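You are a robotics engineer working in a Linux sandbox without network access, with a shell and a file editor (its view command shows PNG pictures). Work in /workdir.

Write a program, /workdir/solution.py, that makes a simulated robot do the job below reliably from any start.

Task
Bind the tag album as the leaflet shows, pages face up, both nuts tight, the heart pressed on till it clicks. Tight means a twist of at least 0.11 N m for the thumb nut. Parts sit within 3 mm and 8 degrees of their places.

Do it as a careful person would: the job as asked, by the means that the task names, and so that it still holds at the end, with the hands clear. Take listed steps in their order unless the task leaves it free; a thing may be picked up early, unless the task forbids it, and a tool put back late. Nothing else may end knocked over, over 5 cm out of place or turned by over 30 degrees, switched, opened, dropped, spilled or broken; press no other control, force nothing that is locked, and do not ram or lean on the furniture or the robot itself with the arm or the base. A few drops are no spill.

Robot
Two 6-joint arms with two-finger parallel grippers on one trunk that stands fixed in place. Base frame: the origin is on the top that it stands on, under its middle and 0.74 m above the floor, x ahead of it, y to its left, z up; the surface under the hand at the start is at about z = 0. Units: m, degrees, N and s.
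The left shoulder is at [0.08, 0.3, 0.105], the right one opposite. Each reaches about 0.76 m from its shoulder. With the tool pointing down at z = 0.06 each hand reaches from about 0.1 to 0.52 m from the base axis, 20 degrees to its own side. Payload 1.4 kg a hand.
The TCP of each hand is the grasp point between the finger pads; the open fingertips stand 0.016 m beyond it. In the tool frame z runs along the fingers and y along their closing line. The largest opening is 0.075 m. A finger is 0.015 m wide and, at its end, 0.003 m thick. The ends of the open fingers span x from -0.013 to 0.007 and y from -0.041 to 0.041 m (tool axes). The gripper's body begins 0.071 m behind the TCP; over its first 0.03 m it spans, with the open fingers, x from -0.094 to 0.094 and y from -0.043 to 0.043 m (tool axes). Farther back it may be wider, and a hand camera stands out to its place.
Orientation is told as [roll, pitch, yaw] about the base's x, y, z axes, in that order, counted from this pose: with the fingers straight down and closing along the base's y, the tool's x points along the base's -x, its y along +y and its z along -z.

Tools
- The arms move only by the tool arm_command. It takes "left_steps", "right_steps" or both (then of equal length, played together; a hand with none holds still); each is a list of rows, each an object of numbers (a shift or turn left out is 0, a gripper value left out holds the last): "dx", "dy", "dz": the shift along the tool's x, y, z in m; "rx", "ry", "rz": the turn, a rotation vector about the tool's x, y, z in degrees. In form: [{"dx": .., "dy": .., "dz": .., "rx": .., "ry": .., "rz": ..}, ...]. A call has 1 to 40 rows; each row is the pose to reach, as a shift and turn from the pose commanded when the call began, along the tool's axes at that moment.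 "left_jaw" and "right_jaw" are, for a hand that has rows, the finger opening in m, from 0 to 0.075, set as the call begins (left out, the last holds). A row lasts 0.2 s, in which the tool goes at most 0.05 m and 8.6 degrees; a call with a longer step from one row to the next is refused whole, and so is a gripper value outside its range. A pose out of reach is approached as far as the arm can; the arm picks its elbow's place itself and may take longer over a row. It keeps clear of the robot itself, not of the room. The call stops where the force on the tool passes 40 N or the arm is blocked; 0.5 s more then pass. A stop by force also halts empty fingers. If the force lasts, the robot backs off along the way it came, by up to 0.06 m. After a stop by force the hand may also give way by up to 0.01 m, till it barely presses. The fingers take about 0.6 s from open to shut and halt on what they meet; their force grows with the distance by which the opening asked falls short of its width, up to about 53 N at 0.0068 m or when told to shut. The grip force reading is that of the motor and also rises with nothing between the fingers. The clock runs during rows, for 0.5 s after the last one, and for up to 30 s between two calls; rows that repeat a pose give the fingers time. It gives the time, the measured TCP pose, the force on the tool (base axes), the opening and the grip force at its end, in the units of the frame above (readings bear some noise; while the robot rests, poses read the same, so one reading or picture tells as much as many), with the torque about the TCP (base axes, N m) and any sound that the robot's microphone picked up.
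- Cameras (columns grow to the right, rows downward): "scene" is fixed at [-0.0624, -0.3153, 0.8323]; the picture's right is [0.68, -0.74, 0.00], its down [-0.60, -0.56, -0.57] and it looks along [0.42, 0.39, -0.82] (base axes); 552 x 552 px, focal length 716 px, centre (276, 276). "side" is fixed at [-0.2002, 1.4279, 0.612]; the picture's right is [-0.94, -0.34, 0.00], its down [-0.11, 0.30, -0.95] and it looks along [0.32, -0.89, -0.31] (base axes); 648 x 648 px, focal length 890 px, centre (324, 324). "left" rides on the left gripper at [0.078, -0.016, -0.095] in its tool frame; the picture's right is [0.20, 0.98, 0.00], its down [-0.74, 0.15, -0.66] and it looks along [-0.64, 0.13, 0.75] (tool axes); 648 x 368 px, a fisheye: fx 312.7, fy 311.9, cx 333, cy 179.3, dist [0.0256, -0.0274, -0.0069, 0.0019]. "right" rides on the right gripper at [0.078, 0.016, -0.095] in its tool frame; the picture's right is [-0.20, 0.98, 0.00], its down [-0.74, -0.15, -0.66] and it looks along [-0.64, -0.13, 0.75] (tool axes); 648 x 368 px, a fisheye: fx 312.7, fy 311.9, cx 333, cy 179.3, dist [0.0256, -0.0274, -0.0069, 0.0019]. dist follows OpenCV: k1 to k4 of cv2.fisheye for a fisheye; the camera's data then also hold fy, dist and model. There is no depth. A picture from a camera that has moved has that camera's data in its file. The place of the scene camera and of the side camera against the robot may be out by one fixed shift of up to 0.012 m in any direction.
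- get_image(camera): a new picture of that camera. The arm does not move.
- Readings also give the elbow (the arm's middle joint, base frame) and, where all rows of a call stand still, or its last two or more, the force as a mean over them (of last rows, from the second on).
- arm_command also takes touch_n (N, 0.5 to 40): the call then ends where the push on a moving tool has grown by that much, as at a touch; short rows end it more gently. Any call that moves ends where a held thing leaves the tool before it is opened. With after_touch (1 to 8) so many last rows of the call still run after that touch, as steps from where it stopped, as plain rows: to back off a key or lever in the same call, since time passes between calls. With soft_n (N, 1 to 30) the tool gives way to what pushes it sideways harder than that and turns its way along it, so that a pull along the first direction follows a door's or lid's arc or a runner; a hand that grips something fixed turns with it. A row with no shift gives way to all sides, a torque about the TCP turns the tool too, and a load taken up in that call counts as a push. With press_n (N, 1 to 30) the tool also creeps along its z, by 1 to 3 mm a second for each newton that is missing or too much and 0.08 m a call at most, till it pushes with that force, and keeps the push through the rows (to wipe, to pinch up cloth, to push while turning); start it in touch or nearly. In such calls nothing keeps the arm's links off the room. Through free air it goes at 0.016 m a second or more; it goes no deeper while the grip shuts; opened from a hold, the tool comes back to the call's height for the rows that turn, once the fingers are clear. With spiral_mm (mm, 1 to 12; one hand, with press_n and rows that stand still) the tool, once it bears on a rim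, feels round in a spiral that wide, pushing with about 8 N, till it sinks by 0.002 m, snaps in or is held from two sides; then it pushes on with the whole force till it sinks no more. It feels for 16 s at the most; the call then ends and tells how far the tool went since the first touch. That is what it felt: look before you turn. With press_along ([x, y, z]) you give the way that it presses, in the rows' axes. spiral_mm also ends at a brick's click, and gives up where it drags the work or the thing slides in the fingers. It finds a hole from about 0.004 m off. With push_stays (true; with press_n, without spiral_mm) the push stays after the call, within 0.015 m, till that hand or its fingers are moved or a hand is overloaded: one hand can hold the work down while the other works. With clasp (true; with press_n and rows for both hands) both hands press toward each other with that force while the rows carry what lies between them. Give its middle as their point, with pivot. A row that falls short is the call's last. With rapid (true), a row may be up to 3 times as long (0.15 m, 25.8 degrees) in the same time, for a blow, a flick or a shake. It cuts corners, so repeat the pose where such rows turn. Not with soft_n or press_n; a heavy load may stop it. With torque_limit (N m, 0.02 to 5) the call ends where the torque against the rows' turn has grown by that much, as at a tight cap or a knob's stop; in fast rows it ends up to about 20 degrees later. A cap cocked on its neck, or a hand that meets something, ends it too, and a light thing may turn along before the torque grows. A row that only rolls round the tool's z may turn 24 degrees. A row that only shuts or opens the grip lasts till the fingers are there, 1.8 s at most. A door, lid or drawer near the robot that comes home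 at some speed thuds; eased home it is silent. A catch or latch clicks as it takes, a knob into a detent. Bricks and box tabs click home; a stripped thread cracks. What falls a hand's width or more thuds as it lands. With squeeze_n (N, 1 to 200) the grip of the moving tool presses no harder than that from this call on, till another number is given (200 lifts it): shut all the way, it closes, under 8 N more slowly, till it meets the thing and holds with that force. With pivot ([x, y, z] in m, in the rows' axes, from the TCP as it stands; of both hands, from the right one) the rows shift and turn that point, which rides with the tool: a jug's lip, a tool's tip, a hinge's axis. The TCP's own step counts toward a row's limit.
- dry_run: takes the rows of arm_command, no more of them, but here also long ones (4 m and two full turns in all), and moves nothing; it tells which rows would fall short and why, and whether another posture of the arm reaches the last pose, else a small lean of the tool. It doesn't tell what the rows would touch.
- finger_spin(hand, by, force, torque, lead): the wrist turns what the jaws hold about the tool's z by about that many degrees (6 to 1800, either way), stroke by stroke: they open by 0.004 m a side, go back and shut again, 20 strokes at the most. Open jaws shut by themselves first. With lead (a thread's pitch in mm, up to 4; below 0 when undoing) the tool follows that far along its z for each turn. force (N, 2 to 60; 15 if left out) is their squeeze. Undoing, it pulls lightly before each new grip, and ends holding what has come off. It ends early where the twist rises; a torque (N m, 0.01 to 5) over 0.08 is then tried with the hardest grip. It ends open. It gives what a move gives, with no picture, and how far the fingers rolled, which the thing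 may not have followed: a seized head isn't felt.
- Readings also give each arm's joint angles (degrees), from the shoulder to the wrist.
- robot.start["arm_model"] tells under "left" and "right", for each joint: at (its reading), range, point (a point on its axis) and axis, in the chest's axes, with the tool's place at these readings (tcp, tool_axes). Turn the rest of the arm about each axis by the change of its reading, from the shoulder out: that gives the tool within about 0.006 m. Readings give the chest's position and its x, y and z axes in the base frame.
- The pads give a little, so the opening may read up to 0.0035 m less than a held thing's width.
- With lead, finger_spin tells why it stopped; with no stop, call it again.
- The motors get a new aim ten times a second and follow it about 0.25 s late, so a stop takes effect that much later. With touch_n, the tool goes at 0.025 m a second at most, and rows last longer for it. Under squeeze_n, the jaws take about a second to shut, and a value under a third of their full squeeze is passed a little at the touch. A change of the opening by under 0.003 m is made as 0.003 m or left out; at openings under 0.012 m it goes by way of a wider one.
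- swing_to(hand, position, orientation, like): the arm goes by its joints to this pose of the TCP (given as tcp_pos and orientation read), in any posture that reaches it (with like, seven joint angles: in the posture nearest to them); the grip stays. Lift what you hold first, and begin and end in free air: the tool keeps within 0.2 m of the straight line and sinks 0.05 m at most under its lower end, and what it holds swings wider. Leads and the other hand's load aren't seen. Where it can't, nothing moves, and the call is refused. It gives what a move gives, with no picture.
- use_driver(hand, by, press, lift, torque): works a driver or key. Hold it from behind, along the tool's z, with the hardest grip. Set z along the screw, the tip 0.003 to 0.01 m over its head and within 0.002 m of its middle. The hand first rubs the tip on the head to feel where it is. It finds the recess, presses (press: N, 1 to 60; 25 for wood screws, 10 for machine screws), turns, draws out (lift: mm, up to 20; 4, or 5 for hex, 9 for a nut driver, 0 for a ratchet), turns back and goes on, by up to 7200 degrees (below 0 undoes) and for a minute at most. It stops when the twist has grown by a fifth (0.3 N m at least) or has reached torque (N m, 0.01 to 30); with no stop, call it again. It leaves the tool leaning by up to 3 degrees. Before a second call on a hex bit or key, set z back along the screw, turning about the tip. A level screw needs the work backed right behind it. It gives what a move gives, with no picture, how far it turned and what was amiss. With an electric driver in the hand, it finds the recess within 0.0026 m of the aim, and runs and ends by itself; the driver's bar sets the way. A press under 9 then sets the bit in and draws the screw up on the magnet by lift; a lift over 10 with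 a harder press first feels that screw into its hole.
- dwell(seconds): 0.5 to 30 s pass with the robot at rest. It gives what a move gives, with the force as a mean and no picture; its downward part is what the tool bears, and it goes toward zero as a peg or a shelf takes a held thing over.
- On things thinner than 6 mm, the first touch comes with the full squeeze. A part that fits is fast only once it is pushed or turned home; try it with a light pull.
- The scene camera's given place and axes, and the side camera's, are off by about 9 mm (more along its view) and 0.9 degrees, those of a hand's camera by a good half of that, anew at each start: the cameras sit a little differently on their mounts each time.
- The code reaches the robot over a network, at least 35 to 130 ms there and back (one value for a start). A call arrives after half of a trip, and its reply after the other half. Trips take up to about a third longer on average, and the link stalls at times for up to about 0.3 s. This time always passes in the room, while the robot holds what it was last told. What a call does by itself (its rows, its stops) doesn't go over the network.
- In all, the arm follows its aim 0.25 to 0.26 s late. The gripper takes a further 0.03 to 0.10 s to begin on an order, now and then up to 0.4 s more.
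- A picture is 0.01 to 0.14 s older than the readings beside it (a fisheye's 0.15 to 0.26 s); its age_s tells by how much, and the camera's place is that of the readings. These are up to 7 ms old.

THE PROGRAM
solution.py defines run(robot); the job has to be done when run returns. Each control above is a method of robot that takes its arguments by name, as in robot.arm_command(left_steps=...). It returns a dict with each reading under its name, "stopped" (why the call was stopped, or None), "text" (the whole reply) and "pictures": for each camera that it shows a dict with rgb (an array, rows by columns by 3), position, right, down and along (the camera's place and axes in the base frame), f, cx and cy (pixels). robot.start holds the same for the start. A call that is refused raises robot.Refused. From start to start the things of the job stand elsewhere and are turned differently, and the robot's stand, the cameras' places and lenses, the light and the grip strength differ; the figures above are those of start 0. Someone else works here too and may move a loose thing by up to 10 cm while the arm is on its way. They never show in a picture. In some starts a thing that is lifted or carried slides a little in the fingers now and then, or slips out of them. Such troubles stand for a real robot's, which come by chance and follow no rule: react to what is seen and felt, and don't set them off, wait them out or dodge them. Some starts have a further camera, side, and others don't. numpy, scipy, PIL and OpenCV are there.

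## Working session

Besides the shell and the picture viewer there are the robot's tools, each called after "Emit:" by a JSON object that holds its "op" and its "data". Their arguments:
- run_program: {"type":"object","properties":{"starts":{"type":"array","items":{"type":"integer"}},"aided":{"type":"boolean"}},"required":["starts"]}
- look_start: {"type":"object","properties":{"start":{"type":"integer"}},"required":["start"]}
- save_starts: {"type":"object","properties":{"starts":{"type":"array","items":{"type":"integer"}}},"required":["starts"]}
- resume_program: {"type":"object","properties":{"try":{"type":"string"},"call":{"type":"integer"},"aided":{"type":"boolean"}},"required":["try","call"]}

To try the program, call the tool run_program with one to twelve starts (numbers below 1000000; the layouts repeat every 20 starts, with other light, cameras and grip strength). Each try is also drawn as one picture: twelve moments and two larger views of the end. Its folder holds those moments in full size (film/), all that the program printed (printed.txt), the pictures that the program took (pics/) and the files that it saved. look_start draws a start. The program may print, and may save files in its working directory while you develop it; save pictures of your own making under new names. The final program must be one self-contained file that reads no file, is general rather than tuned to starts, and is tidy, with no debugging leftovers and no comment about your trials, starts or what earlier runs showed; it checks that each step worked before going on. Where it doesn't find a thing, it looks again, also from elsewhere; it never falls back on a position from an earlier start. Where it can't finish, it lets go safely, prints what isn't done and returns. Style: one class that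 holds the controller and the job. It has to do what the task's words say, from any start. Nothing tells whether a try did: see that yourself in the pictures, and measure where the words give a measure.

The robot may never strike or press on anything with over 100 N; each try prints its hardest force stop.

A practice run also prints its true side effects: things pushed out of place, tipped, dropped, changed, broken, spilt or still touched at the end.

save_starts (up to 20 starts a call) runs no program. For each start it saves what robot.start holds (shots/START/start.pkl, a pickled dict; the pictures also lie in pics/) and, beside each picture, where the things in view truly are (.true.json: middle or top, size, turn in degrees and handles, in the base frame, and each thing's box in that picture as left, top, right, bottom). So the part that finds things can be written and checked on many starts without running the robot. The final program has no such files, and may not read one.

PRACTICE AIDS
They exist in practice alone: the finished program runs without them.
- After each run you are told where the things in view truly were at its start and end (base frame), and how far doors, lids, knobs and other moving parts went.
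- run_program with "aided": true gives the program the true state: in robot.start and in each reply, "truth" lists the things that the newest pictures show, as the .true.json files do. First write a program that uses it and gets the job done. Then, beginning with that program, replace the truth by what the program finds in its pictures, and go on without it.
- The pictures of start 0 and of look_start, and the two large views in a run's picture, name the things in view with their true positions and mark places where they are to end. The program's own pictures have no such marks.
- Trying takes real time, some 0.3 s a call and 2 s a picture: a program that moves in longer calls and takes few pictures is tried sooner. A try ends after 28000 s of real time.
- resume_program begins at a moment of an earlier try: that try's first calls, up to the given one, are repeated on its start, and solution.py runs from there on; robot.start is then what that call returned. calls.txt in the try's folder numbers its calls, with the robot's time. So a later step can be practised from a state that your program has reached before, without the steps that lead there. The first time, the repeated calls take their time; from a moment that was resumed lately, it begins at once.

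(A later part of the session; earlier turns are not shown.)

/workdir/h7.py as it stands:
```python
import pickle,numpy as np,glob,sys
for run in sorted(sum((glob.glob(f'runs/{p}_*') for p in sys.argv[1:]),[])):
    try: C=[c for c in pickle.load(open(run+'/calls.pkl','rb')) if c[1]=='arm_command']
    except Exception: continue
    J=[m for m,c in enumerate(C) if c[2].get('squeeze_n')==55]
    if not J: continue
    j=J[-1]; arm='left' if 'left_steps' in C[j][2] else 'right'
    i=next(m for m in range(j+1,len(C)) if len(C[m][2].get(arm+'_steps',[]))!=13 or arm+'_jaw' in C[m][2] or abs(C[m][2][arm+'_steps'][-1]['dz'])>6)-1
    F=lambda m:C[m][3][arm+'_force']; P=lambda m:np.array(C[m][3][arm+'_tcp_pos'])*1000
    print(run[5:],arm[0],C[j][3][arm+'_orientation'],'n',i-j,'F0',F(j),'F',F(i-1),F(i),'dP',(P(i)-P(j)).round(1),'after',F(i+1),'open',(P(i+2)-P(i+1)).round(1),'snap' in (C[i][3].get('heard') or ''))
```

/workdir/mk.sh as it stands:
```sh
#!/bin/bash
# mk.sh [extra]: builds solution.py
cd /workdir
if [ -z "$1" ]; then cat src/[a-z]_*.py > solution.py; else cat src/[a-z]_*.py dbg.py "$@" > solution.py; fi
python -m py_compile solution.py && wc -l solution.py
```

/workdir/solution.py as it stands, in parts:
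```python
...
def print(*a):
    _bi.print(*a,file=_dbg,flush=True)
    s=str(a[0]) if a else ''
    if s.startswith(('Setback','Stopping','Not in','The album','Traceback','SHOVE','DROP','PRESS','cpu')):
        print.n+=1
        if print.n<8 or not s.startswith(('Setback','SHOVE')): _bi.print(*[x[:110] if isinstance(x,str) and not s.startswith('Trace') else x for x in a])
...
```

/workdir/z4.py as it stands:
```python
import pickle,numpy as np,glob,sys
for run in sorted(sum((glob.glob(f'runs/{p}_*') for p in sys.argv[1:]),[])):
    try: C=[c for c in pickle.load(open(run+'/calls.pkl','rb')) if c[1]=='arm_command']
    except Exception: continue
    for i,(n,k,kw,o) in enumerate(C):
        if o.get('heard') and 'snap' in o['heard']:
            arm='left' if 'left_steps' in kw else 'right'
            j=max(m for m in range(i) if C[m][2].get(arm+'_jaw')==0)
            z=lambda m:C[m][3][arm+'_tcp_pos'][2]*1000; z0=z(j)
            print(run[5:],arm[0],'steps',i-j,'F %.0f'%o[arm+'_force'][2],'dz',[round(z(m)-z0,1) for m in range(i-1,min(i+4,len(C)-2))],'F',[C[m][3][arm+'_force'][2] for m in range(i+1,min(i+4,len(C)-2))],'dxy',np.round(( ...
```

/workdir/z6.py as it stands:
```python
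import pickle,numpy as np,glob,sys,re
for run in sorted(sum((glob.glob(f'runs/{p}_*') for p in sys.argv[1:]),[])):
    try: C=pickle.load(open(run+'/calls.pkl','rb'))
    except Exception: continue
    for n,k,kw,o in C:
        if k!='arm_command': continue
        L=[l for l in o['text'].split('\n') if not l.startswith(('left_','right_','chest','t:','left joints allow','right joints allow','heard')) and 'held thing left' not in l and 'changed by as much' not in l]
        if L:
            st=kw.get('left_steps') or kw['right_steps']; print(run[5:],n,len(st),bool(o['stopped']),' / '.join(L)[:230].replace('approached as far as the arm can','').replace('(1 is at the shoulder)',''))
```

```bash
cd /workdir; python z6.py 067 2>&1 | cut -c1-220 | tail -30; python z4.py 067 2>&1 | cut -c1-220 | tail -30; python h7.py 067 | cut -c1-220
```

```text
067_start111 541 3 False left hand out of reach, : row 1 (row 1: the arm can't take that pose from this posture; short by 0.0 m and 3.0 degrees)
067_start105 r steps 13 F 14 dz [-2.4, -2.9, -1.5, -5.2] F [0.6, 0.5] dxy [0.1 0.3] -17.5
067_start106 r steps 11 F 14 dz [-3.1, -4.0, -2.2, -5.0] F [1.2, 1.0] dxy [ 1.  -0.7] -15.7
067_start107 r steps 12 F 15 dz [-2.7, -3.6, -1.4, -1.8] F [0.4, 1.0] dxy [1. 0.] -28.6
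067_start108 r steps 11 F 16 dz [-2.7, -3.6, -2.4, -3.1] F [3.1, 0.2] dxy [ 0.5 -0.2] -27.1
067_start109 r steps 14 F 14 dz [-3.3, -4.1, -1.3, -2.9, 32.4] F [2.0, 1.0, -0.4] dxy [ 1.1 -0.3] 11.6
067_start110 l steps 12 F 15 dz [-2.6, -3.7, -2.0, -3.7] F [1.0, 1.4] dxy [-0.1  0.1] -14.5
067_start111 r steps 15 F 14 dz [-3.1, -4.2, -1.4, -1.7] F [0.8, 0.1] dxy [ 2.4 -1. ] -28.1
067_start112 l steps 7 F 16 dz [-1.5, -2.9, -2.4, -1.3] F [4.2, 0.4] dxy [0.9 0.5] -27.7
067_start113 l steps 9 F 14 dz [-1.8, -2.8, -1.7, -1.2] F [1.7, 0.9] dxy [0.9 0.3] -28.3
067_start114 r steps 16 F 15 dz [-3.8, -4.5, -1.8, -2.2] F [-0.3, 0.2] dxy [ 2.1 -0.6] -12.3
067_start124 l steps 7 F 13 dz [-2.4, -4.0, -0.9, -3.1, 32.3] F [4.4, 2.9, -0.3] dxy [3.3 0. ] 26.6
067_start144 l steps 8 F 15 dz [-2.9, -3.9, -1.7, -2.1, 32.9] F [3.2, 1.2, 0.0] dxy [ 2.4 -0.2] 26.7
067_start105 r [4.3, -16.7, -2.0] n 13 F0 [0.3, -1.5, -0.4] F [-1.0, -3.0, 12.0] [-1.2, -2.2, 13.6] dP [ 0.1 -0.3 -2.9] after [-0.7, -2.4, 0.6] open [-0.3 -0.2 -3.7] True
067_start106 r [-2.1, -14.1, 1.1] n 11 F0 [0.2, 0.3, 1.1] F [-2.1, -1.8, 13.1] [-2.5, -2.3, 13.5] dP [ 0.6 -0.6 -4. ] after [-2.3, -1.4, 1.2] open [-0.3  0.5 -2.8] True
067_start107 r [0.4, -26.6, 0.2] n 12 F0 [0.5, 0.0, 1.3] F [-2.8, -3.8, 12.9] [-4.9, -3.1, 14.9] dP [ 0.7 -0.2 -3.6] after [-2.2, -3.0, 0.4] open [ 0.1  0.9 -0.4] True
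067_start108 r [2.5, -25.0, -2.8] n 11 F0 [-0.5, -0.1, -0.2] F [-2.7, -2.1, 14.5] [-3.3, -2.6, 15.5] dP [-0.1 -0.1 -3.6] after [-1.4, -1.2, 3.1] open [-1.2  0.7 -0.7] True
067_start109 r [-2.6, 8.7, 177.8] n 14 F0 [0.6, -1.3, -0.7] F [-3.7, -2.4, 13.2] [-4.7, -1.8, 14.3] dP [-0.4 -0.8 -4.1] after [-1.4, -1.2, 2.0] open [-0.2  0.5 -1.6] True
067_start110 l [-2.3, -13.3, 5.0] n 12 F0 [0.6, -0.7, 0.4] F [-1.7, 2.5, 14.1] [-2.3, 2.5, 14.6] dP [-0.5  0.3 -3.7] after [-2.7, 2.8, 1.0] open [ 0.2 -0.9 -1.7] True
067_start111 r [1.2, -25.6, -1.7] n 15 F0 [0.6, 1.0, 0.4] F [-3.4, -2.1, 12.6] [-3.1, -3.2, 13.5] dP [ 0.5 -0.9 -4.2] after [-1.5, -2.8, 0.8] open [-0.8  0.6 -0.3] True
067_start112 l [-1.3, -26.3, -1.5] n 7 F0 [-1.2, 0.7, -0.4] F [-2.8, 2.4, 12.7] [-2.0, 2.6, 16.2] dP [ 0.6  0.4 -2.9] after [-3.4, 2.0, 4.2] open [ 0.5 -0.1  1.1] True
067_start113 l [0.5, -26.8, -1.6] n 9 F0 [1.2, -0.1, 0.9] F [-2.7, 2.3, 13.2] [-4.1, 2.6, 13.9] dP [ 0.4  0.3 -2.8] after [-2.1, 2.0, 1.7] open [-0.1 -0.5  0.5] True
067_start114 r [0.9, -10.6, -1.1] n 16 F0 [3.7, 5.6, 3.1] F [-2.8, -3.5, 12.6] [-1.8, -2.9, 15.0] dP [-0.1 -0.3 -4.5] after [-4.5, -3.9, -0.3] open [-1.1  0.8 -0.4] True
067_start124 l [-0.4, 23.4, 179.7] n 7 F0 [0.2, -1.8, 2.0] F [-7.0, 2.3, 11.4] [-9.6, 0.4, 12.6] dP [ 0.9  0.3 -4. ] after [-2.3, -1.6, 4.4] open [-1.   0.  -2.2] True
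067_start144 l [-0.3, 23.0, 179.9] n 8 F0 [0.4, -0.9, 1.0] F [-7.9, 0.9, 12.7] [-10.0, 1.6, 14.6] dP [ 0.2 -0.3 -3.9] after [-4.2, 0.8, 3.2] open [ 0.  -0.4 -0.4] True
```

```bash
cd /workdir; for s in 124 108 113; do echo "--- $s"; grep -n -E "search .*nut|Setback|== thumb" runs/067_start$s/debug.txt | cut -c1-170; done; echo; grep -v "^   \[" runs/067_start109/debug.txt | cut -c1-170 | sed -n 1,60p | grep -A22 -m1 -B3 Setback; grep -E "^==|TAKE" runs/067_start110/debug.txt | cut -c1-120
```

```text
--- 124
1:  search 5 thumb nut (array([ 39.31, -19.57,   0.  ]), 0, 0, 'rest', 0)
2:  search 5 thumb nut None
4:  search 7 thumb nut (array([64.74, 27.17,  0.  ]), 0, 0, 'rest', 0)
28:== thumb nut call 341 t 654
29:  search 344 thumb nut (array([ 39.8 , -20.21,   0.  ]), 0, 0, 'rest', 0)
33:== thumb nut call 469 t 969
34:  search 471 thumb nut (array([65.34, 26.65,  0.  ]), 0, 0, 'rest', 0)
36:  search 482 thumb nut (array([123.35,  41.71,   0.  ]), 0, 0, 'rest', 0)
37:Setback: the thumb nut is not where it was seen [482].
38:  search 485 thumb nut (array([123.66,  41.71,   0.  ]), 0, 0, 'rest', 0)
40:  search 501 thumb nut (array([122.59,  41.62,   0.  ]), 0, 0, 'rest', 0)
--- 108
1:  search 5 thumb nut None
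2:  search 5 thumb nut None
4:  search 7 thumb nut (array([ 111.22, -100.41,    0.  ]), 0, 0, 'rest', 0)
5:  search 7 thumb nut (array([ 75.38, -26.38,   0.  ]), 0, 0, 'rest', 0)
26:== thumb nut call 256 t 631
27:  search 258 thumb nut (array([ 111.71, -100.09,    0.  ]), 0, 0, 'rest', 0)
29:  search 271 thumb nut (array([  41.46, -167.53,    0.  ]), 0, 0, 'rest', 0)
30:Setback: the thumb nut is not where it was seen [271].
31:  search 274 thumb nut (array([  42.6 , -166.21,    0.  ]), 0, 0, 'rest', 0)
33:  search 293 thumb nut (array([  41.26, -167.51,    0.  ]), 0, 0, 'rest', 0)
36:  search 308 thumb nut (array([  14.86, -115.54,    0.  ]), 0, 0, 'rest', 0)
42:== thumb nut call 458 t 1103
43:  search 461 thumb nut (array([ 76.01, -26.26,   0.  ]), 0, 0, 'rest', 0)
--- 113
1:  search 10 thumb nut (array([101.42,  29.61,   0.  ]), 0, 0, 'rest', 0)
2:  search 10 thumb nut (array([  23.12, -154.55,    0.  ]), 0, 0, 'rest', 0)
17:Setback: the left arm was stopped: stopped in row 12 (left hand): the held thing left the tool; the commanded pose is now the measured one [135].
31:== thumb nut call 302 t 723
32:  search 305 thumb nut (array([101.93,  29.79,   0.  ]), 0, 0, 'rest', 0)
35:== thumb nut call 427 t 1026
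36:  search 430 thumb nut (array([  23.79, -153.79,    0.  ]), 0, 0, 'rest', 0)
38:  search 442 thumb nut None
39:Setback: the thumb nut is not where it was seen [442].
40:  search 445 thumb nut (array([ 16.61, -56.6 ,   0.  ]), 0, 0, 'rest', 0)
41:  search 447 thumb nut (array([ 17.01, -56.35,   0.  ]), 0, 0, 'rest', 0)
43:  search 466 thumb nut (array([ 16.52, -56.29,   0.  ]), 0, 0, 'rest', 0)

  dips 2
== spine strip call 251 t 440
TAKE 253 spine strip left 32 [ 0.   0.  17.5] [90.  0.  0.] ()
Setback: the left arm was stopped: stopped in row 21 (left hand): the held thing left the tool; the commanded pose is now the measured one [268].
  search 270 spine strip None
  search 272 spine strip (array([  4.23, -35.51,   3.01]), -4, 30, 'rest', 0)
  search 274 spine strip (array([  3.53, -33.44,   5.7 ]), -3, 30, 'rest', 0)
SHOVE 314 spine strip
  after 328
Setback: the spine strip is out of reach [328].
  search 331 spine strip (array([ 11.55, -44.56,  -0.  ]), 2, 0, 'rest', 0)
TAKE 335 spine strip left 32 [ -0.  -42.   17.5] [-90.   0.   0.] ()
LAYBY 342 spine strip [ -65. -115.    8.] 89.99999999999999
TAKE 348 spine strip left 32 [ 0.   0.  17.5] [-90.   0.   0.] ()
== front cover call 368 t 641
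TAKE 371 front cover right 72 [-0.  -2.9 15.8] [ 90. -12.   0.] ()
  dips 4
== thumb nut call 416 t 757
  search 419 thumb nut (array([131.86,  13.7 ,   0.  ]), 0, 0, 'rest', 0)
TAKE 424 thumb nut left 36 [-0.  0. 20.] [-120.    0.    0.] ()
  stroke 525 left 31 z 32.5 free 0.06 [0.1  0.23 0.17]
  stroke 532 left 31 z 31.8 free 0.06 [0.37 0.21 0.25]
== thumb nut call 534 t 1052
  search 537 thumb nut (array([  25.18, -125.04,    0.  ]), 0, 0, 'rest', 0)
TAKE 546 thumb nut left 36 [ 0.  0. 20.] [-150.    0.    0.] ()
  stroke 661 left 31 z 31.9 free 0.06 [0.24 0.21 0.16]
== spine strip call 12 t 44
TAKE 14 spine strip right 32 [ 0.   0.  14.5] [-90.   0.   0.] ()
== green page call 52 t 138
TAKE 55 green page left 72 [ 0.  0. 15.] [-90.   0.   0.] ()
== spine strip call 79 t 208
TAKE 82 spine strip right 32 [ 0.  14.  14.5] [-90.   0.   0.] ()
== blue page call 106 t 273
TAKE 109 blue page left 72 [ 0.  0. 15.] [-90.   0.   0.] ()
== spine strip call 133 t 342
TAKE 136 spine strip right 32 [ 0.  14.  14.5] [-90.   0.   0.] ()
== pink page call 162 t 413
TAKE 165 pink page left 72 [ 0.  0. 15.] [-90.   0.   0.] ()
== spine strip call 185 t 473
TAKE 188 spine strip right 32 [-0.   2.9 18.3] [-90. -12.   0.] ()
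== front cover call 218 t 549
TAKE 220 front cover right 72 [  0. -20.  15.] [90.  0.  0.] ()
== thumb nut call 240 t 598
TAKE 252 thumb nut left 36 [ 0.  0. 20.] [-120.    0.    0.] ()
== thumb nut call 384 t 935
TAKE 396 thumb nut left 36 [-0. -0. 20.] [-150.    0.    0.] ()
== heart call 548 t 1296
TAKE 552 heart left 43 [ 1.9  0.  19.8] [ -0. -13.   0.] ()
```

```bash
cd /workdir; for d in runs/067_*; do python - $d <<'P'
import sys,re,numpy as np
d=sys.argv[1]; t=open(d+'/debug.txt').read(); out=[]
for blk in t.split('== ')[1:]:
    if blk.startswith('thumb nut'):
        v=[float(x) for m in re.findall(r'stroke .*\[(.*)\]',blk) for x in m.split()]
        out.append(round(float(np.mean(sorted(v)[-3:])),2))
print(d[5:],out)
P
done; ./mk.sh; python -m pyflakes solution.py 2>&1 | head; grep -nE "open\(|pickle|truth|debug|trial|start [0-9]|TODO" solution.py; cat src/b_kit.py src/d_arm.py
```

```text
067_start105 [0.22, 0.24]
067_start106 [0.25, 0.21]
067_start107 [0.24, 0.28]
067_start108 [0.17, 0.2]
067_start109 [0.28, 0.2]
067_start110 [0.24, 0.32]
067_start111 [0.22, 0.23]
067_start112 [0.29, 0.25]
067_start113 [0.25, 0.33]
067_start114 [0.26, 0.26]
067_start124 [0.31, 0.28]
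067_start144 [0.27, 0.27]
1871 solution.py
python3.13: No module named pyflakes
680:# How far the truth may lie from the readings: by offsets of the joints, of the

# ------------------------------------------------------------------- the kit

GREY, DESK, WOOD, KRAFT = (175, 177, 173), (190, 165, 120), (180, 140, 100), (165, 128, 88)
CREAM, WHITE, DARK, BRASS = (228, 228, 218), (222, 225, 228), (45, 42, 42), (150, 112, 28)
ROSE, NAVY, LEAF, RED = (165, 65, 95), (58, 72, 122), (70, 128, 92), (165, 50, 65)
PAGES = dict(  # colour and tags, in the leaflet's order
    green=((80, 148, 102), (('heart', ROSE), ('disc', NAVY), ('card', LEAF))),
    blue=((75, 118, 185), (('heart', LEAF), ('disc', ROSE), ('card', NAVY))),
    pink=((232, 165, 188), (('card', NAVY), ('heart', LEAF), ('disc', ROSE))))
NEST = frame(-35)
SEAT = 8.  # height of the rails and bars on which the flat parts wait
STRIP_SEATS = [frame(-65, -115 - 46 * k, SEAT, 90) for k in range(4)]
SHEET_SEATS = [frame(x, y, SEAT) for x, y in ((5, 200), (-95, 200), (100, 200), (95, -195))]
SHEET, STRIP, COVER_LABEL = 3., 4., 5.8  # thicknesses
POSTS = np.array([[19., 40., 0.], [19., -40., 0.]])
POST_TOP = 37.2
LEDGE = 30.  # where the thread ends on the posts; holes that are off centre catch there
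STACK_TOP = 30.5  # where the nuts bear on the front cover
SLOT = (-8.5, -30.9)
NUT_HEIGHT, COLLAR, NUT_FACE = 12., 7.5, 9.05  # and the radii of its foot and of its top
HEART_HEIGHT, PEG = 9., 5.
HEART_REST = frame(z=5.3, pitch=26)  # a loose heart leans on its peg and its lobes


def line(start, end, count):
    return np.linspace(start, end, count, endpoint=False)


def arc(x, y, radius, start, end, count):
    angle = np.radians(line(start, end, count))
    return np.c_[x + radius * np.cos(angle), y + radius * np.sin(angle)]


def lift(outline, z):
    return np.c_[outline, np.full(len(outline), z)]


def put(outline, x, y, yaw=0):
    return apply(frame(x, y, 0, yaw), lift(outline, 0))[:, :2]


def disc(radius, count=16):
    return arc(0, 0, radius, 0, 360, count)


def box(length, width, corner=0, step=3.2):
    sides = []
    for k, (a, b) in enumerate([(length / 2, width / 2), (width / 2, length / 2)] * 2):
        side = line((a, corner - b), (a, b - corner), max(2, round(2 * (b - corner) / step)))
        if corner:
            side = np.vstack([side, arc(a - corner, b - corner, corner, 0, 90, 3)])
        sides.append(put(side, 0, 0, 90 * k))
    return np.vstack(sides)


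def heart(x, y, radius, tip):
    """Two round lobes at (x, +-y), and their tangents to a tip on the -x side."""
    start = -np.degrees(np.arcsin(y / radius))
    end = 360 + np.degrees(np.arctan2(-y, -tip - x) - np.arccos(radius / np.hypot(x + tip, y)))
    half = np.vstack([arc(x, y, radius, start, end, 11), np.linspace(arc(x, y, radius, end, end, 1)[0], (-tip, 0), 8)])
    return np.vstack([half, half[-2:0:-1] * [1, -1]])


def prism(outline, low, high, colour, marks=(), weight=.7, shade=.62, shiny=False):
    """An upright prism with flat marks on its top. The weight says how far its edges are trusted."""
    return Record(outline=outline, low=low, high=high, colour=np.array(colour, float),
                  marks=marks, weight=weight, shade=shade, shiny=shiny)


def corners(shape):
    return np.vstack([lift(block.outline, z) for block in shape for z in (block.low, block.high)])


def laid(shape, pose):
    """This pose shifted so that the shape touches the ground, with its middle over the origin."""
    points = apply(pose, corners(shape))
    return frame(*-(points.min(0) + points.max(0))[:2] / 2, -points[:, 2].min()) @ pose


def holes(x):
    return [(put(disc(3.5), x, y), DARK) for y in POSTS[:, 1]]


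def sheet_shape(colour, label_height, marks, pierced=True):
    return [prism(box(56, 112, 3), 0, SHEET, colour, holes(POSTS[0, 0]) if pierced else (), .5),
            prism(put(box(33, 100), -8.5, 0), SHEET, SHEET + label_height, CREAM, marks)]


def tag_marks(tags):
    outlines = dict(disc=disc(13.55, 28), card=box(24.1, 28.15, 5.8), heart=heart(5, 7.27, 7.53, 12.6))
    return [(put(outlines[kind], -8.45, y, yaw), colour)
            for (kind, colour), y, yaw in zip(tags, (32, 0, -32), (-6, 1, 8))]


def board_shape():
    return [prism(box(300, 560, step=8), -11, 0, GREY, weight=.5)]


def fittings_shape():
    rails = [put(box(7.8, 170), x, -184) for x in (-33, -97)]
    bars = [put(box(39.3, 10), seat[0, 3] - 2, seat[1, 3] + y) for seat, y in product(SHEET_SEATS, (24, -24))]
    socket = prism(put(box(20.5, 24), 90, 0), 0, 8.4, WOOD, [(put(box(6.2, 9.6), 90, 0), DARK)], .5)
    return [prism(outline, 0, SEAT, WOOD, weight=.5) for outline in rails + bars] + [socket]


def nest_shape():
    ends = [put(box(73.1, 7.8), 0, y) for y in (60.55, -60.55)]
    sides = [put(box(7.8, 22.5), x, y) for x, y in product((32.65, -32.65), (45.4, -45.4))]
    return [prism(wall, 0, 5.8, WOOD, weight=.5) for wall in ends + sides]


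def posts_shape():
    """In short lengths, so that the parts on them are drawn in between."""
    levels = np.linspace(SHEET, POST_TOP - 1.8, 12)
    lengths = [(2.92, low, high) for low, high in zip(levels, levels[1:])] + [(2.35, POST_TOP - .5, POST_TOP - .2)]
    return [prism(put(disc(radius, 20), x, y), low, high, BRASS, shade=.9)
            for (x, y, _), (radius, low, high) in product(POSTS, lengths)]


def strip_shape():
    return [prism(box(16.15, 112, 3), 0, STRIP, WHITE, holes(0))]


def nut_shape():
    """A collar that widens to the knurled wheel, and its flat top."""
    face, bore = np.multiply(BRASS, .8), [(disc(3.07), DARK)]
    return [prism(disc(COLLAR, 28), 0, .6, face, bore, 1.2, 1.25, True),
            prism(disc(8.1, 28), .6, 1.8, BRASS, weight=.4, shade=.95, shiny=True),
            prism(disc(9.1, 28), 1.8, 3, BRASS, weight=.4, shade=.95, shiny=True),
            prism(disc(10.05, 28), 3, NUT_HEIGHT - .6, BRASS, weight=1, shade=.95, shiny=True),
            prism(disc(NUT_FACE, 28), NUT_HEIGHT - .6, NUT_HEIGHT, face, bore, 1.2, 1.25, True)]


def heart_shape():
    return [prism(box(4, 7), -PEG, 0, np.multiply(RED, .6), weight=0),
            prism(heart(4.9, 6.94, 7.23, 12), 0, HEART_HEIGHT, RED, weight=1, shiny=True)]


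# ---------------------------------------------------------------- kinematics

JOINTS = [0, 1, 3, 4, 5, 6]  # the third of the seven readings is no joint
STRAIGHT = np.radians(14)  # the elbow's reading when the arm is stretched out

# How far the truth may lie from the readings: by offsets of the joints, of the
# tool and of the shoulder, and by the sag of four joints for each N m.
ERROR_SIGMA = np.r_[np.radians([2] * 6), sigma(4, 4, 1.2, 1.2), sigma(12, 8, 1.2, 2), [.01] * 4]


def make_chain(model, chest):
    axes = np.array(model['axis'])[JOINTS] @ chest[:3, :3].T
    tool = np.eye(4)
    tool[:3, :3] = Rotation.from_matrix(np.transpose(model['tool_axes'])).as_matrix()
    tool[:3, 3] = np.array(model['tcp']) * 1000
    return Record(axes=axes / norm(axes, axis=1)[:, None], tool=chest @ tool,
                  points=apply(chest, np.array(model['point'])[JOINTS] * 1000),
                  at=np.radians(model['at'])[JOINTS], limits=np.radians(model['range'])[JOINTS])


def forward(chain, joints):
    """The tool's pose in the base frame, how each joint moves it, and where the joints are."""
    pose, axes, points = np.eye(4), [], []
    for axis, point, angle in zip(chain.axes, chain.points, joints - chain.at):
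        axes.append(pose[:3, :3] @ axis)
        points.append(apply(pose, point))
        turn = twist(np.r_[0, 0, 0, axis * angle])
        turn[:3, 3] = point - turn[:3, :3] @ point
        pose = pose @ turn
    pose = pose @ chain.tool
    return pose, np.c_[np.cross(axes, pose[:3, 3] - points), axes].T, np.array(points)


def inverse(chain, pose):
    """The elbow-up joint angles for a pose in the base frame, or None. Limits are not checked."""
    joints = chain.at.copy()
    outward = pose[:3, 3] - chain.points[0]
    joints[0] = np.arctan2(outward[1], outward[0]) * chain.axes[0, 2]
    joints[5] += heading(pose @ inv(forward(chain, joints)[0])) * np.pi / 180 * np.sign(chain.axes[5, 2])
    for _ in range(25):
        reached, jacobian, _ = forward(chain, joints)
        miss = gap(reached, pose)
        if norm(miss[:3]) < .05 and norm(miss[3:]) < 1e-3:
            return (joints + np.pi) % (2 * np.pi) - np.pi
        change = np.linalg.lstsq(jacobian, miss, rcond=None)[0]
        joints += change / max(1, abs(change).max() / .4)
        if joints[2] < STRAIGHT:
            break
    return None


def leeway(chain, pose):
    """The degrees to a joint's limit or the mm to the arm's full stretch at a pose, whichever are fewer."""
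    joints = inverse(chain, pose)
    if joints is None:
        return -180
    shoulder, elbow, wrist = forward(chain, joints)[2][1:4]
    slack = norm(elbow - shoulder) + norm(wrist - elbow) - norm(wrist - shoulder)
    return min(slack, *np.degrees(np.minimum(joints - chain.limits[:, 0], chain.limits[:, 1] - joints)))


def knuckle(chain, joints):
    """The corner of the wrist's motor that stands out farthest, in the base frame."""
    _, jacobian, points = forward(chain, joints)
    outward = jacobian[3:, 4] * np.sign(jacobian[3:, 4] @ (points[4] - points[5]))
    return points[4] + 68 * outward + 30 * np.cross(jacobian[3:, 3], outward)


def eased(chain, pose):
    """The pose, leaning outward as far as reach demands."""
    outward = (pose[:3, 3] - chain.points[0]) * [1, 1, 0]
    axis = np.cross(outward, [0, 0, 1]) / norm(outward)
    leanings = (nudge(pose, np.r_[0, 0, 0, axis * np.radians(lean)]) for lean in range(0, 40, 2))
    return next((leaning for leaning in leanings if leeway(chain, leaning) > 2), pose)


def error_terms(chain, joints):
    """How each source of error listed in ERROR_SIGMA nudges the true tool from where it is read."""
    pose, jacobian, points = forward(chain, joints)
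    masses = [((points[1] + points[2]) / 2, 1.2, 1), ((points[2] + points[3]) / 2, 1., 2),
              (points[4], .4, 3), (apply(pose, [0, 0, -120]), .9, 5)]
    loads = [sum(np.cross(place - points[k], [0, 0, -.00981 * mass]) @ jacobian[3:, k]
                 for place, mass, link in masses if link >= k) for k in range(1, 5)]
    shoulder = np.eye(6)
    shoulder[:3, 3:] = np.cross(np.eye(3), pose[:3, 3] - points[0]).T
    return np.c_[jacobian, np.kron(np.eye(2), pose[:3, :3]), shoulder, jacobian[:, 1:5] * loads]
```

```bash
cd /workdir; cat src/c_vision.py
```

```text
# -------------------------------------------------------------------- vision

HIDDEN = 1  # face number of what the robot covers in a picture
CAMERA_SIGMA = sigma(12, 12, 3, 3)
GAMMA = 2.

# Three ridges of a finger at eight depths: x, and y outward from the pad.
FINGER_DEPTHS = np.array([16, 14, 6, -4, -12, -30, -48, -58.])
FINGER_RIDGES = np.array([
    [[5.5, 5.8, 5.5, 5.3, 5.7, 5.5, 5.2, 4.3], [2.1, 2.8, 4.5, 6.3, 7.6, 15.4, 23.2, 25.7]],
    [[4.6, 3.8, 3.9, 4.1, 4.9, 6.7, 8, 9], [0, 0, 0, .2, .9, 2, 3.6, 4]],
    [[-1.4, -6.9, -14.1, -23.3, -31, -45.4, -52.4, -56], [0, 0, 0, .4, 1, 1.7, 1, 0]]])


def fingers(opening):
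    """Points in the tool's frame, indexed by finger, ridge and depth."""
    return np.array([[np.c_[x, side * (opening / 2 + y), FINGER_DEPTHS] for x, y in FINGER_RIDGES]
                     for side in (-1, 1)])


def make_view(picture):
    """A picture with its colours balanced, its lens, and its camera's pose as read (base frame)."""
    image = picture['rgb'].astype(np.float32)
    soft = cv2.GaussianBlur(image, (0, 0), 2)
    light = soft.mean(2)
    colourful = np.ptp(soft, axis=2) / (light + 1)
    bright = light >= np.median(light)
    neutral = bright & (colourful <= np.median(colourful[bright]))
    image *= (GREY / np.maximum(np.median(soft[neutral], 0), 1)).astype(np.float32)

    soft = cv2.GaussianBlur(image, (0, 0), 1.2)
    dark = ((soft.max(2) < 85) & (np.ptp(soft, axis=2) < np.minimum(28, 6 + .4 * soft.max(2)))).astype(np.uint8)
    dark = cv2.morphologyEx(dark, cv2.MORPH_CLOSE, np.ones((5, 5)))
    dark = cv2.morphologyEx(dark, cv2.MORPH_OPEN, np.ones((3, 3)))
    _, labels, stats, _ = cv2.connectedComponentsWithStats(dark)
    dark = (stats[labels, cv2.CC_STAT_AREA] > 1500) & (labels > 0)

    pose = np.eye(4)
    pose[:3, :3] = Rotation.from_matrix(np.c_[picture['right'], picture['down'], picture['along']]).as_matrix()
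    pose[:3, 3] = np.array(picture['position']) * 1000
    return Record(image=cv2.GaussianBlur(image, (0, 0), .7), size=light.shape, dark=dark, pose=pose,
                  focal=np.array([picture['f'], picture.get('fy', picture['f'])]),
                  centre=np.array([picture['cx'], picture['cy']]), fisheye=picture.get('dist'))


def overhead(x, y, length, width, step):
    """A view from far above on a patch of the board, with step mm to a pixel."""
    size = (int(width / step) | 1, int(length / step) | 1)
    return Record(size=size, hidden=np.zeros(size, bool), focal=np.full(2, 1e6 / step), fisheye=None,
                  centre=np.array(size[::-1]) // 2, pose=frame(x, y, 1e6, roll=180))


def bulge(view, angle):
    square = np.minimum(angle, 1.3) ** 2
    return 1 + square * np.polyval(view.fisheye[::-1], square)


def project(view, points):
    """Pixels of points given in the camera's frame."""
    if view.fisheye is None:
        scale = 1 / np.maximum(points[:, 2], 10)
    else:
        radius = np.hypot(points[:, 0], points[:, 1]) + 1e-9
        angle = np.arctan2(radius, points[:, 2])
        scale = angle * bulge(view, angle) / radius
    return view.centre + view.focal * points[:, :2] * scale[:, None]


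def ground(view, pixels, height):
    """Where the rays of these pixels meet a level plane."""
    flat = (pixels - view.centre) / view.focal
    depth = np.ones(len(flat))
    if view.fisheye is not None:
        angle = radius = norm(flat, axis=1) + 1e-9
        for _ in range(8):
            angle = radius / bulge(view, angle)
        depth = radius / np.tan(angle)
    rays = np.c_[flat, depth] @ view.pose[:3, :3].T
    return view.pose[:3, 3] + rays * ((height - view.pose[2, 3]) / rays[:, 2:])


def fill(canvas, pixels, value):
    corners = np.round(np.clip(pixels, -4000, 4000) * 16).astype(np.int32)
    cv2.fillPoly(canvas, [corners], int(value), cv2.LINE_8, 4)


def draw(view, things, traced=(), shift=np.eye(4)):
    """Draws the things, lowest first, as a map of numbered faces.

    The traced things are drawn shifted, and their edges are listed as rows:
    the place before the shift, the direction, the face and a weight.
    """
    faces = np.zeros(view.size, np.int32)
    colours, owners, heights, shiny, edges = [DESK, DARK], [None, None], [-11, 0], [True, False], [np.zeros((0, 8))]
    blocks = []
    for thing in things:
        trace = any(thing is other for other in traced)
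        seen = inv(view.pose) @ (shift @ thing.pose if trace else thing.pose)
        eye = inv(seen)[:3, 3]
        level = thing.pose[2, 3] + max(0, (thing.shape[0].outline @ thing.pose[2, :2]).max() - 10)  # if it leans
        for block in thing.shape:
            near, far, side = (block.high, block.low, 1) if eye[2] > 0 else (block.low, block.high, -1)
            blocks.append((level + side * near, thing, trace, seen, eye, block, near, far))
    for _, thing, trace, seen, eye, block, near, far in sorted(blocks, key=lambda entry: entry[0]):
        top, foot = lift(block.outline, near), lift(block.outline, far)

        def paint(pixels, colour):
            fill(faces, pixels, len(colours))
            colours.append(colour)
            owners.append(thing)
            shiny.append(block.shiny)
            heights.append(apply(thing.pose, [top, foot])[..., 2].max())
            return len(colours) - 1

        def lit(normal):
            upward = thing.pose[2, :3] @ normal / (norm(normal) + 1e-9)
            return block.colour * np.interp(upward, (-1, 0, 1), (.2, block.shade, 1))

        def note(start, end, face, weight):
            if trace:
                edges.append(np.c_[apply(thing.pose, (start + end) / 2), (end - start) @ thing.pose[:3, :3].T,
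                                   np.full(len(start), face), np.ones(len(start)) * weight])

        top_pixels, foot_pixels = project(view, apply(seen, top)), project(view, apply(seen, foot))
        after = np.roll(np.arange(len(top)), -1)
        facing = np.cross(eye - top, top[after] - top)[:, 2] > 0
        for first in np.flatnonzero(facing & ~np.roll(facing, 1)):
            run = (first + np.arange(np.argmin(np.roll(facing, -first)) + 1)) % len(top)
            x, y, _ = top[run[-1]] - top[run[0]]
            side = paint(np.vstack([top_pixels[run], foot_pixels[run[::-1]]]), lit([y, -x, 0]))
            note(foot[run[:-1]], foot[run[1:]], side, .3 * block.weight)
            note(foot[run[[0]]], top[run[[0]]], side, block.weight)
            note(foot[run[[-1]]], top[run[[-1]]], side, block.weight)
        note(top, top[after], paint(top_pixels, lit([0, 0, near - far])), block.weight * np.where(facing, .6, 1))
        for outline, colour in block.marks:
            mark = lift(outline, near)
            note(mark, np.roll(mark, -1, 0), paint(project(view, apply(seen, mark)), colour), 1)
    faces[view.hidden] = HIDDEN
    return Record(faces=faces, colours=np.array(colours, float), owners=owners,
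                  heights=np.array(heights), shiny=np.array(shiny), edges=np.vstack(edges))


def pick(table, pixels, outside):
    column, row = np.round(pixels).astype(int).T
    inside = (column >= 2) & (column < table.shape[1] - 2) & (row >= 2) & (row < table.shape[0] - 2)
    return np.where(inside, table[row * inside, column * inside], outside)


def normals(view, points, directions):
    """Unit normals, in the picture, of short edges in the camera's frame, and the edges' lengths."""
    span = project(view, points + directions / 2) - project(view, points - directions / 2)
    length = norm(span, axis=1) + 1e-9
    return span[:, ::-1] * [1, -1] / length[:, None], length


def seek_edges(image, pixels, normal, change, reach):
    """Seeks each expected change of colour along its normal. Gives the pixels and their certainty.

    Where gloss or shadow upsets the brightness, the change of tint alone may tell the edge.
    """
    steps = np.arange(-reach - 1, reach + 1.01, .5)
    profile = 0
    for aside in (-1.2, 0, 1.2):
        start = pixels + aside * normal[:, ::-1] * [-1, 1]
        where = (start[:, None] + steps[:, None] * normal[:, None]).astype(np.float32)
        profile += cv2.remap(image, where, None, cv2.INTER_CUBIC, borderMode=cv2.BORDER_REPLICATE) / 3
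    if reach <= 3:  # blur spreads light, not grey values: bright things would seem too large
        level = profile.mean(1, keepdims=True) + 10
        profile = level * (np.maximum(profile + 10, 0) / level) ** GAMMA / GAMMA
    steps, each, found = steps[2:-2], np.arange(len(pixels)), []
    tint = change - change.mean(1, keepdims=True)
    for sought, noise, trust in ((change, 4, 1), (.4 * tint, 1.2, .85 * (norm(tint, axis=1) > 50))):
        size = norm(sought, axis=1) + 1e-9
        slope = np.einsum('nsc,nc->ns', profile[:, 2:] - profile[:, :-2], sought / size[:, None])
        middle = slope[:, 1:-1]
        peaks = (middle >= slope[:, 2:]) & (middle > slope[:, :-2])
        score = peaks * np.minimum(middle, .3 * size[:, None]) * np.exp(-.75 * (steps / reach) ** 2)
        best = score.argmax(1)
        before, peak, after = (slope[each, best + k] for k in range(3))
        offset = steps[best] + np.clip(.25 * (before - after) / np.minimum(before - 2 * peak + after, -1e-6), -1, 1)
        clear = np.clip((peak / noise - 1) / 5, 0, 1) * np.clip(peak / (.15 * size), 0, 1)
        found.append((offset, trust * (score.max(1) > 0) * clear))
    offset, certainty = np.where(found[0][1] >= found[1][1], *found)
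    return pixels + offset[:, None] * normal, certainty


def solve(view, seen, points, pixels, normal, weight, spread, scale, step, rounds=4):
    """The step of the points' frame, seen from the camera, that brings them onto their edges."""
    for _ in range(rounds):
        moved = apply(twist(step), points)
        before = apply(seen, moved)
        shown = project(view, before)
        miss = ((shown - pixels) * normal).sum(1)
        pull = np.stack([((project(view, before + .01 * axis) - shown) * normal).sum(1) * 100
                         for axis in seen[:3, :3].T], 1)
        slope = np.c_[pull, np.cross(moved - step[:3], pull)]
        trust = weight ** 2 / (1 + (miss / scale) ** 2) / scale ** 2
        change = -np.linalg.solve(slope.T @ (slope * trust[:, None]) + np.diag(spread ** -2),
                                  slope.T @ (trust * miss) + step / spread ** 2)
        step = untwist(nudge(twist(step), change))
    return step, miss


def fit(view, things, traced, pivot, spread, reaches):
    """Shifts the traced things, as one, onto their edges in the picture.

    Gives the shift and, for each of them, how much of its edges agrees and how much is visible.
    """
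    step = np.zeros(6)
    for reach in reaches:
        shift = pivot @ twist(step) @ inv(pivot)
        drawing = draw(view, things, traced, shift)
        points, directions, face, weight = np.split(drawing.edges, [3, 6, 7], 1)
        seen = inv(view.pose) @ shift
        pixels = project(view, apply(seen, points))
        normal, length = normals(view, apply(seen, points), directions @ seen[:3, :3].T)
        far_a, a, b, far_b = (pick(drawing.faces, pixels + k * normal, HIDDEN) for k in (-2.8, -1.6, 1.6, 2.8))
        change = drawing.colours[b] - drawing.colours[a]
        weight = weight[:, 0] * np.sqrt(np.minimum(length / 4, 1)) * np.where((a == far_a) & (b == far_b), 1, .4)
        use = ((a == face[:, 0]) != (b == face[:, 0])) & (norm(change, axis=1) > 25) & (weight > 0)
        use &= (np.c_[far_a, a, b, far_b] != HIDDEN).all(1)
        if use.sum() < 6:
            return np.eye(4), np.zeros(len(traced)), np.zeros(len(traced))
        found, certainty = seek_edges(view.image, pixels[use], normal[use], change[use], reach)
        step, miss = solve(view, inv(view.pose) @ pivot, apply(inv(pivot), points[use]), found, normal[use],
                           weight[use] * certainty, spread, reach / 4, step)
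    owned = np.array([[drawing.owners[int(number)] is thing for number in face[use, 0]] for thing in traced])
    agree = weight[use] * certainty * (abs(miss) < 1)
    mirrored = drawing.shiny[a[use]] & drawing.shiny[b[use]]  # brass may match its own reflections or the desk
    return pivot @ twist(step) @ inv(pivot), owned @ agree, owned @ np.where(mirrored, agree, weight[use])


def hues(colours):
    return colours / (colours.sum(-1, keepdims=True) + 20)


def hue_misses(seen, meant, glare):
    """How far hues lie from those meant, with these paled more and more by glare."""
    return [norm(seen - meant - pale * (.32 - meant), axis=-1) for pale in np.linspace(0, glare, 4)]


def pixels_of(drawing, part):
    return np.array([owner is part for owner in drawing.owners])[drawing.faces]


def looks_like(view, others, part):
    """Whether the picture's colours, brightness and glare aside, are those of a part, not of what is behind it."""
    front, behind = draw(view, others + [part]), draw(view, others)
    mine = pixels_of(front, part)
    if not mine.any():
        return False
    seen = hues(view.image[mine])
    meant, rival = (hues(drawing.colours[drawing.faces[mine]]) for drawing in (front, behind))
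    miss = np.median(hue_misses(seen, meant, part.glare), axis=1).min()
    return miss < min(.15, np.median(norm(seen - rival, axis=1)) + .02)


def widened(mask, by):
    return cv2.dilate(mask.astype(np.uint8), np.ones((2 * by + 1,) * 2)) > 0


def stained(view, drawing, part, where, glare):
    """Which of these pixels can tell a part from the drawn things, and which of those have its colour."""
    meant, rivals = hues(part.shape[-1].colour), hues(drawing.colours)
    telling = where & ~widened(view.hidden | (norm(rivals - meant, axis=1) < .1)[drawing.faces], 2)
    seen, has = hues(view.image[telling]), np.zeros(view.size, bool)
    rival = norm(seen - rivals[drawing.faces[telling]], axis=1)
    has[telling] = np.min(hue_misses(seen, meant, glare), 0) < np.minimum(rival, .15)
    return telling, has


def stains(view, others, part, count=2):
    """The middle pixels of the largest patches on the kit that have a part's colour."""
    drawing = draw(view, others)
    _, has = stained(view, drawing, part, drawing.faces > HIDDEN, part.glare / 2)
    _, _, stats, middles = cv2.connectedComponentsWithStats(
        cv2.morphologyEx(has.astype(np.uint8), cv2.MORPH_OPEN, np.ones((5, 5))))
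    return middles[1:][np.argsort(-stats[1:, cv2.CC_STAT_AREA])[:count]]


def mismatch(view, others, part):
    """By what share of its area a part's outline differs from the patch of its colour."""
    mine, behind = pixels_of(draw(view, others + [part]), part), draw(view, others)
    telling, inside = stained(view, behind, part, mine, part.glare)
    _, outside = stained(view, behind, part, widened(mine, 10) & ~widened(mine, 1), part.glare / 2)
    return (telling.sum() - inside.sum() + outside.sum() + 1) / (telling.sum() + 10)


def lacks_holes(view, things, part):
    """Whether the picture is not dark where a part's holes should show."""
    drawing, light = draw(view, things), view.image.mean(2)
    mine, eye = pixels_of(drawing, part), apply(inv(part.pose), view.pose[:3, 3])
    hole = light[mine & (drawing.colours == DARK).all(1)[drawing.faces]]
    return len(hole) > 0 and abs(eye[2]) > .35 * norm(eye) and np.percentile(hole, 30) > .8 * np.median(light[mine])


def is_near(view, part):
    """Whether a part is near enough to the camera for its details to show."""
    return norm(gap(view.pose, part.pose)[:3]) < 165


def collar_sign(view, top):
    """How much more plainly a nut's upper face, near this pose, ends at its collar's radius than at its wheel's."""
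    light, shifts, rims = np.log(view.image + 10), np.array(list(product(np.arange(-3, 3.1, .5), repeat=2))), []
    for radius in (COLLAR, NUT_FACE):
        rings = (lift((shifts[:, None] + disc(radius + step, 32)).reshape(-1, 2), 0) for step in (-.7, .7))
        pixels = (project(view, apply(inv(view.pose) @ top, ring)).reshape(-1, 32, 2) for ring in rings)
        inner, outer = (cv2.remap(light, ring.astype(np.float32), None, cv2.INTER_LINEAR) for ring in pixels)
        rims.append(np.percentile(norm(outer - inner, axis=2), 25, axis=1).max() + .02)
    return rims[0] / rims[1]


def doubles(view, things, part):
    """Whether, in a picture, a part would mostly cover one of these things that is of its own kind."""
    drawing = draw(view, things)
    kin = np.array([owner is not None and owner.shape is part.shape for owner in drawing.owners])
    mine = draw(view, [part]).faces > HIDDEN
    return kin[drawing.faces][mine].sum() > .4 * mine.sum()


def contrasts(image, blur):
    """Brightness and two colour differences, for matching patches."""
    red, green, blue = cv2.split(cv2.GaussianBlur(image.astype(np.float32), (0, 0), blur))
    return np.dstack([(red + green + blue) / 3, red - green, red - blue])


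def fit_patches(view, things, reach=40, half=15):
    """A rough shift of all things onto the picture, from matching patches of their drawing."""
    drawing = draw(view, things)
    expected = contrasts(drawing.colours[drawing.faces], 1.3)
    image = np.pad(contrasts(view.image, 1), ((reach, reach), (reach, reach), (0, 0)), mode='edge')
    free = cv2.erode((~view.hidden).astype(np.uint8), np.ones((2 * half + 5,) * 2), borderValue=0)
    corners = free * sum(cv2.cornerMinEigenVal(layer, 2 * half - 7) for layer in cv2.split(expected))
    pairs = []
    while len(pairs) < 50 and corners.max() > 5:
        _, _, _, (x, y) = cv2.minMaxLoc(corners)
        cv2.circle(corners, (x, y), 18, 0, -1)
        scores = cv2.matchTemplate(image[y - half:y + half + 2 * reach + 1, x - half:x + half + 2 * reach + 1],
                                   expected[y - half:y + half + 1, x - half:x + half + 1], cv2.TM_CCOEFF_NORMED)
        _, score, _, (u, v) = cv2.minMaxLoc(scores)
        if score > .55:
            pairs.append((x, y, x + u - reach, y + v - reach))
    if len(pairs) < 4:
        return np.eye(4)
    drawn, found = np.split(np.array(pairs, float), 2, 1)
    points = apply(inv(view.pose), ground(view, drawn, SEAT + 2))

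    def match(chosen, weight, scale, step):
        twice = np.repeat(chosen, 2)
        return solve(view, np.eye(4), points[twice], found[twice], np.tile(np.eye(2), (len(chosen), 1)),
                     np.full(len(twice), weight), CAMERA_SIGMA, scale, step)[0]

    def support(step):
        return (1 / (16 + norm(project(view, apply(twist(step), points)) - found, axis=1) ** 2)).sum()

    random = np.random.default_rng(0)
    guesses = [match(random.choice(len(points), 3, replace=False), 30., 60, np.zeros(6)) for _ in range(30)]
    return view.pose @ twist(match(np.arange(len(points)), 1., 2.5, max(guesses, key=support))) @ inv(view.pose)


def grain(image):
    """The directions of a picture's edges, whichever side is the brighter, and nearly regardless of contrast."""
    soft = cv2.GaussianBlur(image.astype(np.float32), (0, 0), .6)
    across, down = (cv2.Scharr(soft, -1, *order) / 32 for order in ((1, 0), (0, 1)))
    field = np.dstack([(across ** 2 - down ** 2).sum(2), 2 * (across * down).sum(2)])
    return field / ((across ** 2 + down ** 2).sum(2, keepdims=True) + 50)


def flatten(view, area, height):
    """The pixels of a picture that show an overhead area at this height."""
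    grid = np.indices(area.size)[::-1].reshape(2, -1).T
    return project(view, apply(inv(view.pose), ground(area, grid, height)))


def spot(view, shape, rest, headings, others, area, by_edges=False, count=4):
    """The likeliest poses of a shape that lies, like rest, anywhere in an overhead area.

    It is sought by its colours where the other things leave the picture free, or by edges that are none of theirs.
    """
    pixels = flatten(view, area, rest[2, 3] + shape[-1].high - 2)
    faces = draw(view, others).faces.astype(np.uint16)
    covered = cv2.dilate(faces, np.ones((5, 5))) != cv2.erode(faces, np.ones((5, 5))) if by_edges else faces > 0
    free = ~pick(widened(covered | view.hidden, 1), pixels, True).reshape(area.size)
    if not free.any():
        return []
    image = cv2.remap(view.image, pixels.astype(np.float32).reshape(*area.size, 2), None, cv2.INTER_LINEAR)
    if by_edges:
        image = cv2.GaussianBlur(grain(image) * free[..., None], (0, 0), 1)
    else:
        image[~free] = np.median(image[free], 0)
        image = contrasts(image, 1)
        image += np.random.default_rng(0).normal(0, 6, image.shape).astype(np.float32)  # blank places match nothing
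    best, turned = np.full(area.size, -1, np.float32), np.zeros(area.size)
    for yaw in headings:
        pose = frame(yaw=yaw) @ rest
        extent = 2 * abs(apply(pose, corners(shape))).max(0) + 14
        drawing = draw(overhead(0, 0, *extent[:2], 1e6 / area.focal[0]), [Record(shape=shape, pose=pose)])
        drawing.colours[0] = GREY
        pattern = drawing.colours[drawing.faces]
        pattern = cv2.GaussianBlur(grain(pattern), (0, 0), 1) if by_edges else contrasts(pattern, 1)
        margin = [(side // 2, side // 2) for side in pattern.shape]
        padded = np.pad(image, margin[:2] + [(0, 0)], mode='constant' if by_edges else 'edge')
        if by_edges:
            score = 2 * cv2.matchTemplate(padded, pattern, cv2.TM_CCORR) / (pattern ** 2).sum()
        else:
            score = cv2.matchTemplate(padded, pattern, cv2.TM_CCOEFF_NORMED)
        turned[score > best] = yaw
        best = np.maximum(best, score)
    poses = []
    while len(poses) < count and best.max() > .3:
        _, _, _, (u, v) = cv2.minMaxLoc(best)
        cv2.circle(best, (u, v), 8, -1, -1)
        poses.append(frame(*ground(area, np.array([[u, v]]), 0)[0, :2], 0, turned[v, u]) @ rest)
    return poses


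def draw_fingers(view, ridges):
    """A map of what the fingers cover, from their ridges in the camera's frame."""
    shadow = np.zeros(view.size, np.uint8)
    for finger, k in product(ridges, range(len(FINGER_DEPTHS) - 1)):
        hull = cv2.convexHull(project(view, finger[:, k:k + 2].reshape(-1, 3)).astype(np.float32))
        fill(shadow, hull[:, 0], 1)
    return shadow


def hide_hand(view, mount, opening):
    """Marks as hidden the fingers, and whatever is dark below their roots or at the rim of the lens."""
    ridges = apply(inv(mount), fingers(opening))
    row, column = np.indices(view.size)
    body = row > project(view, ridges[:, 0, -2])[:, 1].min()
    rim = np.hypot(column - view.centre[0], row - view.centre[1]) > view.focal[0]
    view.hidden = widened(draw_fingers(view, ridges) | (view.dark & (body | rim)), 3)


def fit_fingers(view, mount, opening):
    """The camera's true pose on the tool, from the fingers' outline, and the share that agrees."""
    ridges = apply(inv(mount), fingers(opening))
    shares = np.linspace(.1, .9, 5)[:, None, None, None, None]
    along = np.diff(ridges, axis=2)
    tips = np.roll(ridges[:, :, :1], 1, 1) - ridges[:, :, :1]
    points = np.vstack([(ridges[:, :, :-1] + shares * along).reshape(-1, 3),
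                        (ridges[:, :, :1] + shares[1::2] * tips).reshape(-1, 3)])
    directions = np.vstack([along.reshape(-1, 3)] * 5 + [tips.reshape(-1, 3)] * 2) / 5
    outline = cv2.GaussianBlur(np.where(view.dark, 40, 170).astype(np.float32), (0, 0), 1.5)
    step, share = np.zeros(6), 0.
    for reach in (28, 20, 12, 6, 4, 2.5, 2):
        seen = twist(step)
        shadow = draw_fingers(view, apply(seen, ridges))
        pixels = project(view, apply(seen, points))
        normal, length = normals(view, apply(seen, points), directions @ seen[:3, :3].T)
        a, b = (pick(shadow, pixels + k * normal, 0) for k in (-1.3, 1.3))
        normal[b > a] *= -1
        use = (a != b) & (pixels[:, 1] < .8 * view.size[0])
        image = np.dstack([outline] * 3) if reach > 6 else view.image
        found, certainty = seek_edges(image, pixels[use], normal[use], np.full((use.sum(), 3), 130.), reach)
        step, miss = solve(view, np.eye(4), points[use], found, normal[use],
                           certainty * np.sqrt(np.minimum(length[use] / 16, .25)),
                           sigma(3, 7, .35, .35), reach / 4, step)
        share = np.mean(certainty * (abs(miss) < 1))
    return mount @ inv(twist(step)), share
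```

```bash
cd /workdir; ./mk.sh; cp solution.py final_v12.py; tail -5 solution.py; ls runs | sed 's/.*start//' | sort -nu | tr '\n' ' '
```

```text
1871 solution.py
        print('Not in place: ' + ', '.join(step[1].name for step in steps) + '.' if steps else 'The album is bound.')


def run(robot):
    AlbumBinder(robot).run()
0 1 2 3 4 6 7 8 9 10 11 12 15 20 21 22 23 24 25 26 27 28 29 30 31 32 33 34 35 36 37 38 39 40 41 42 43 44 45 46 47 48 49 50 51 52 53 54 55 56 57 58 59 60 61 62 63 64 65 66 67 68 69 70 71 72 73 74 75 76 77 78 79 80 81 82 83 84 85 86 87 88 89 90 91 92 93 94 95 96 97 98 99 100 101 102 103 104 105 106 107 108 109 110 111 112 113 114 115 124 135 144 
```

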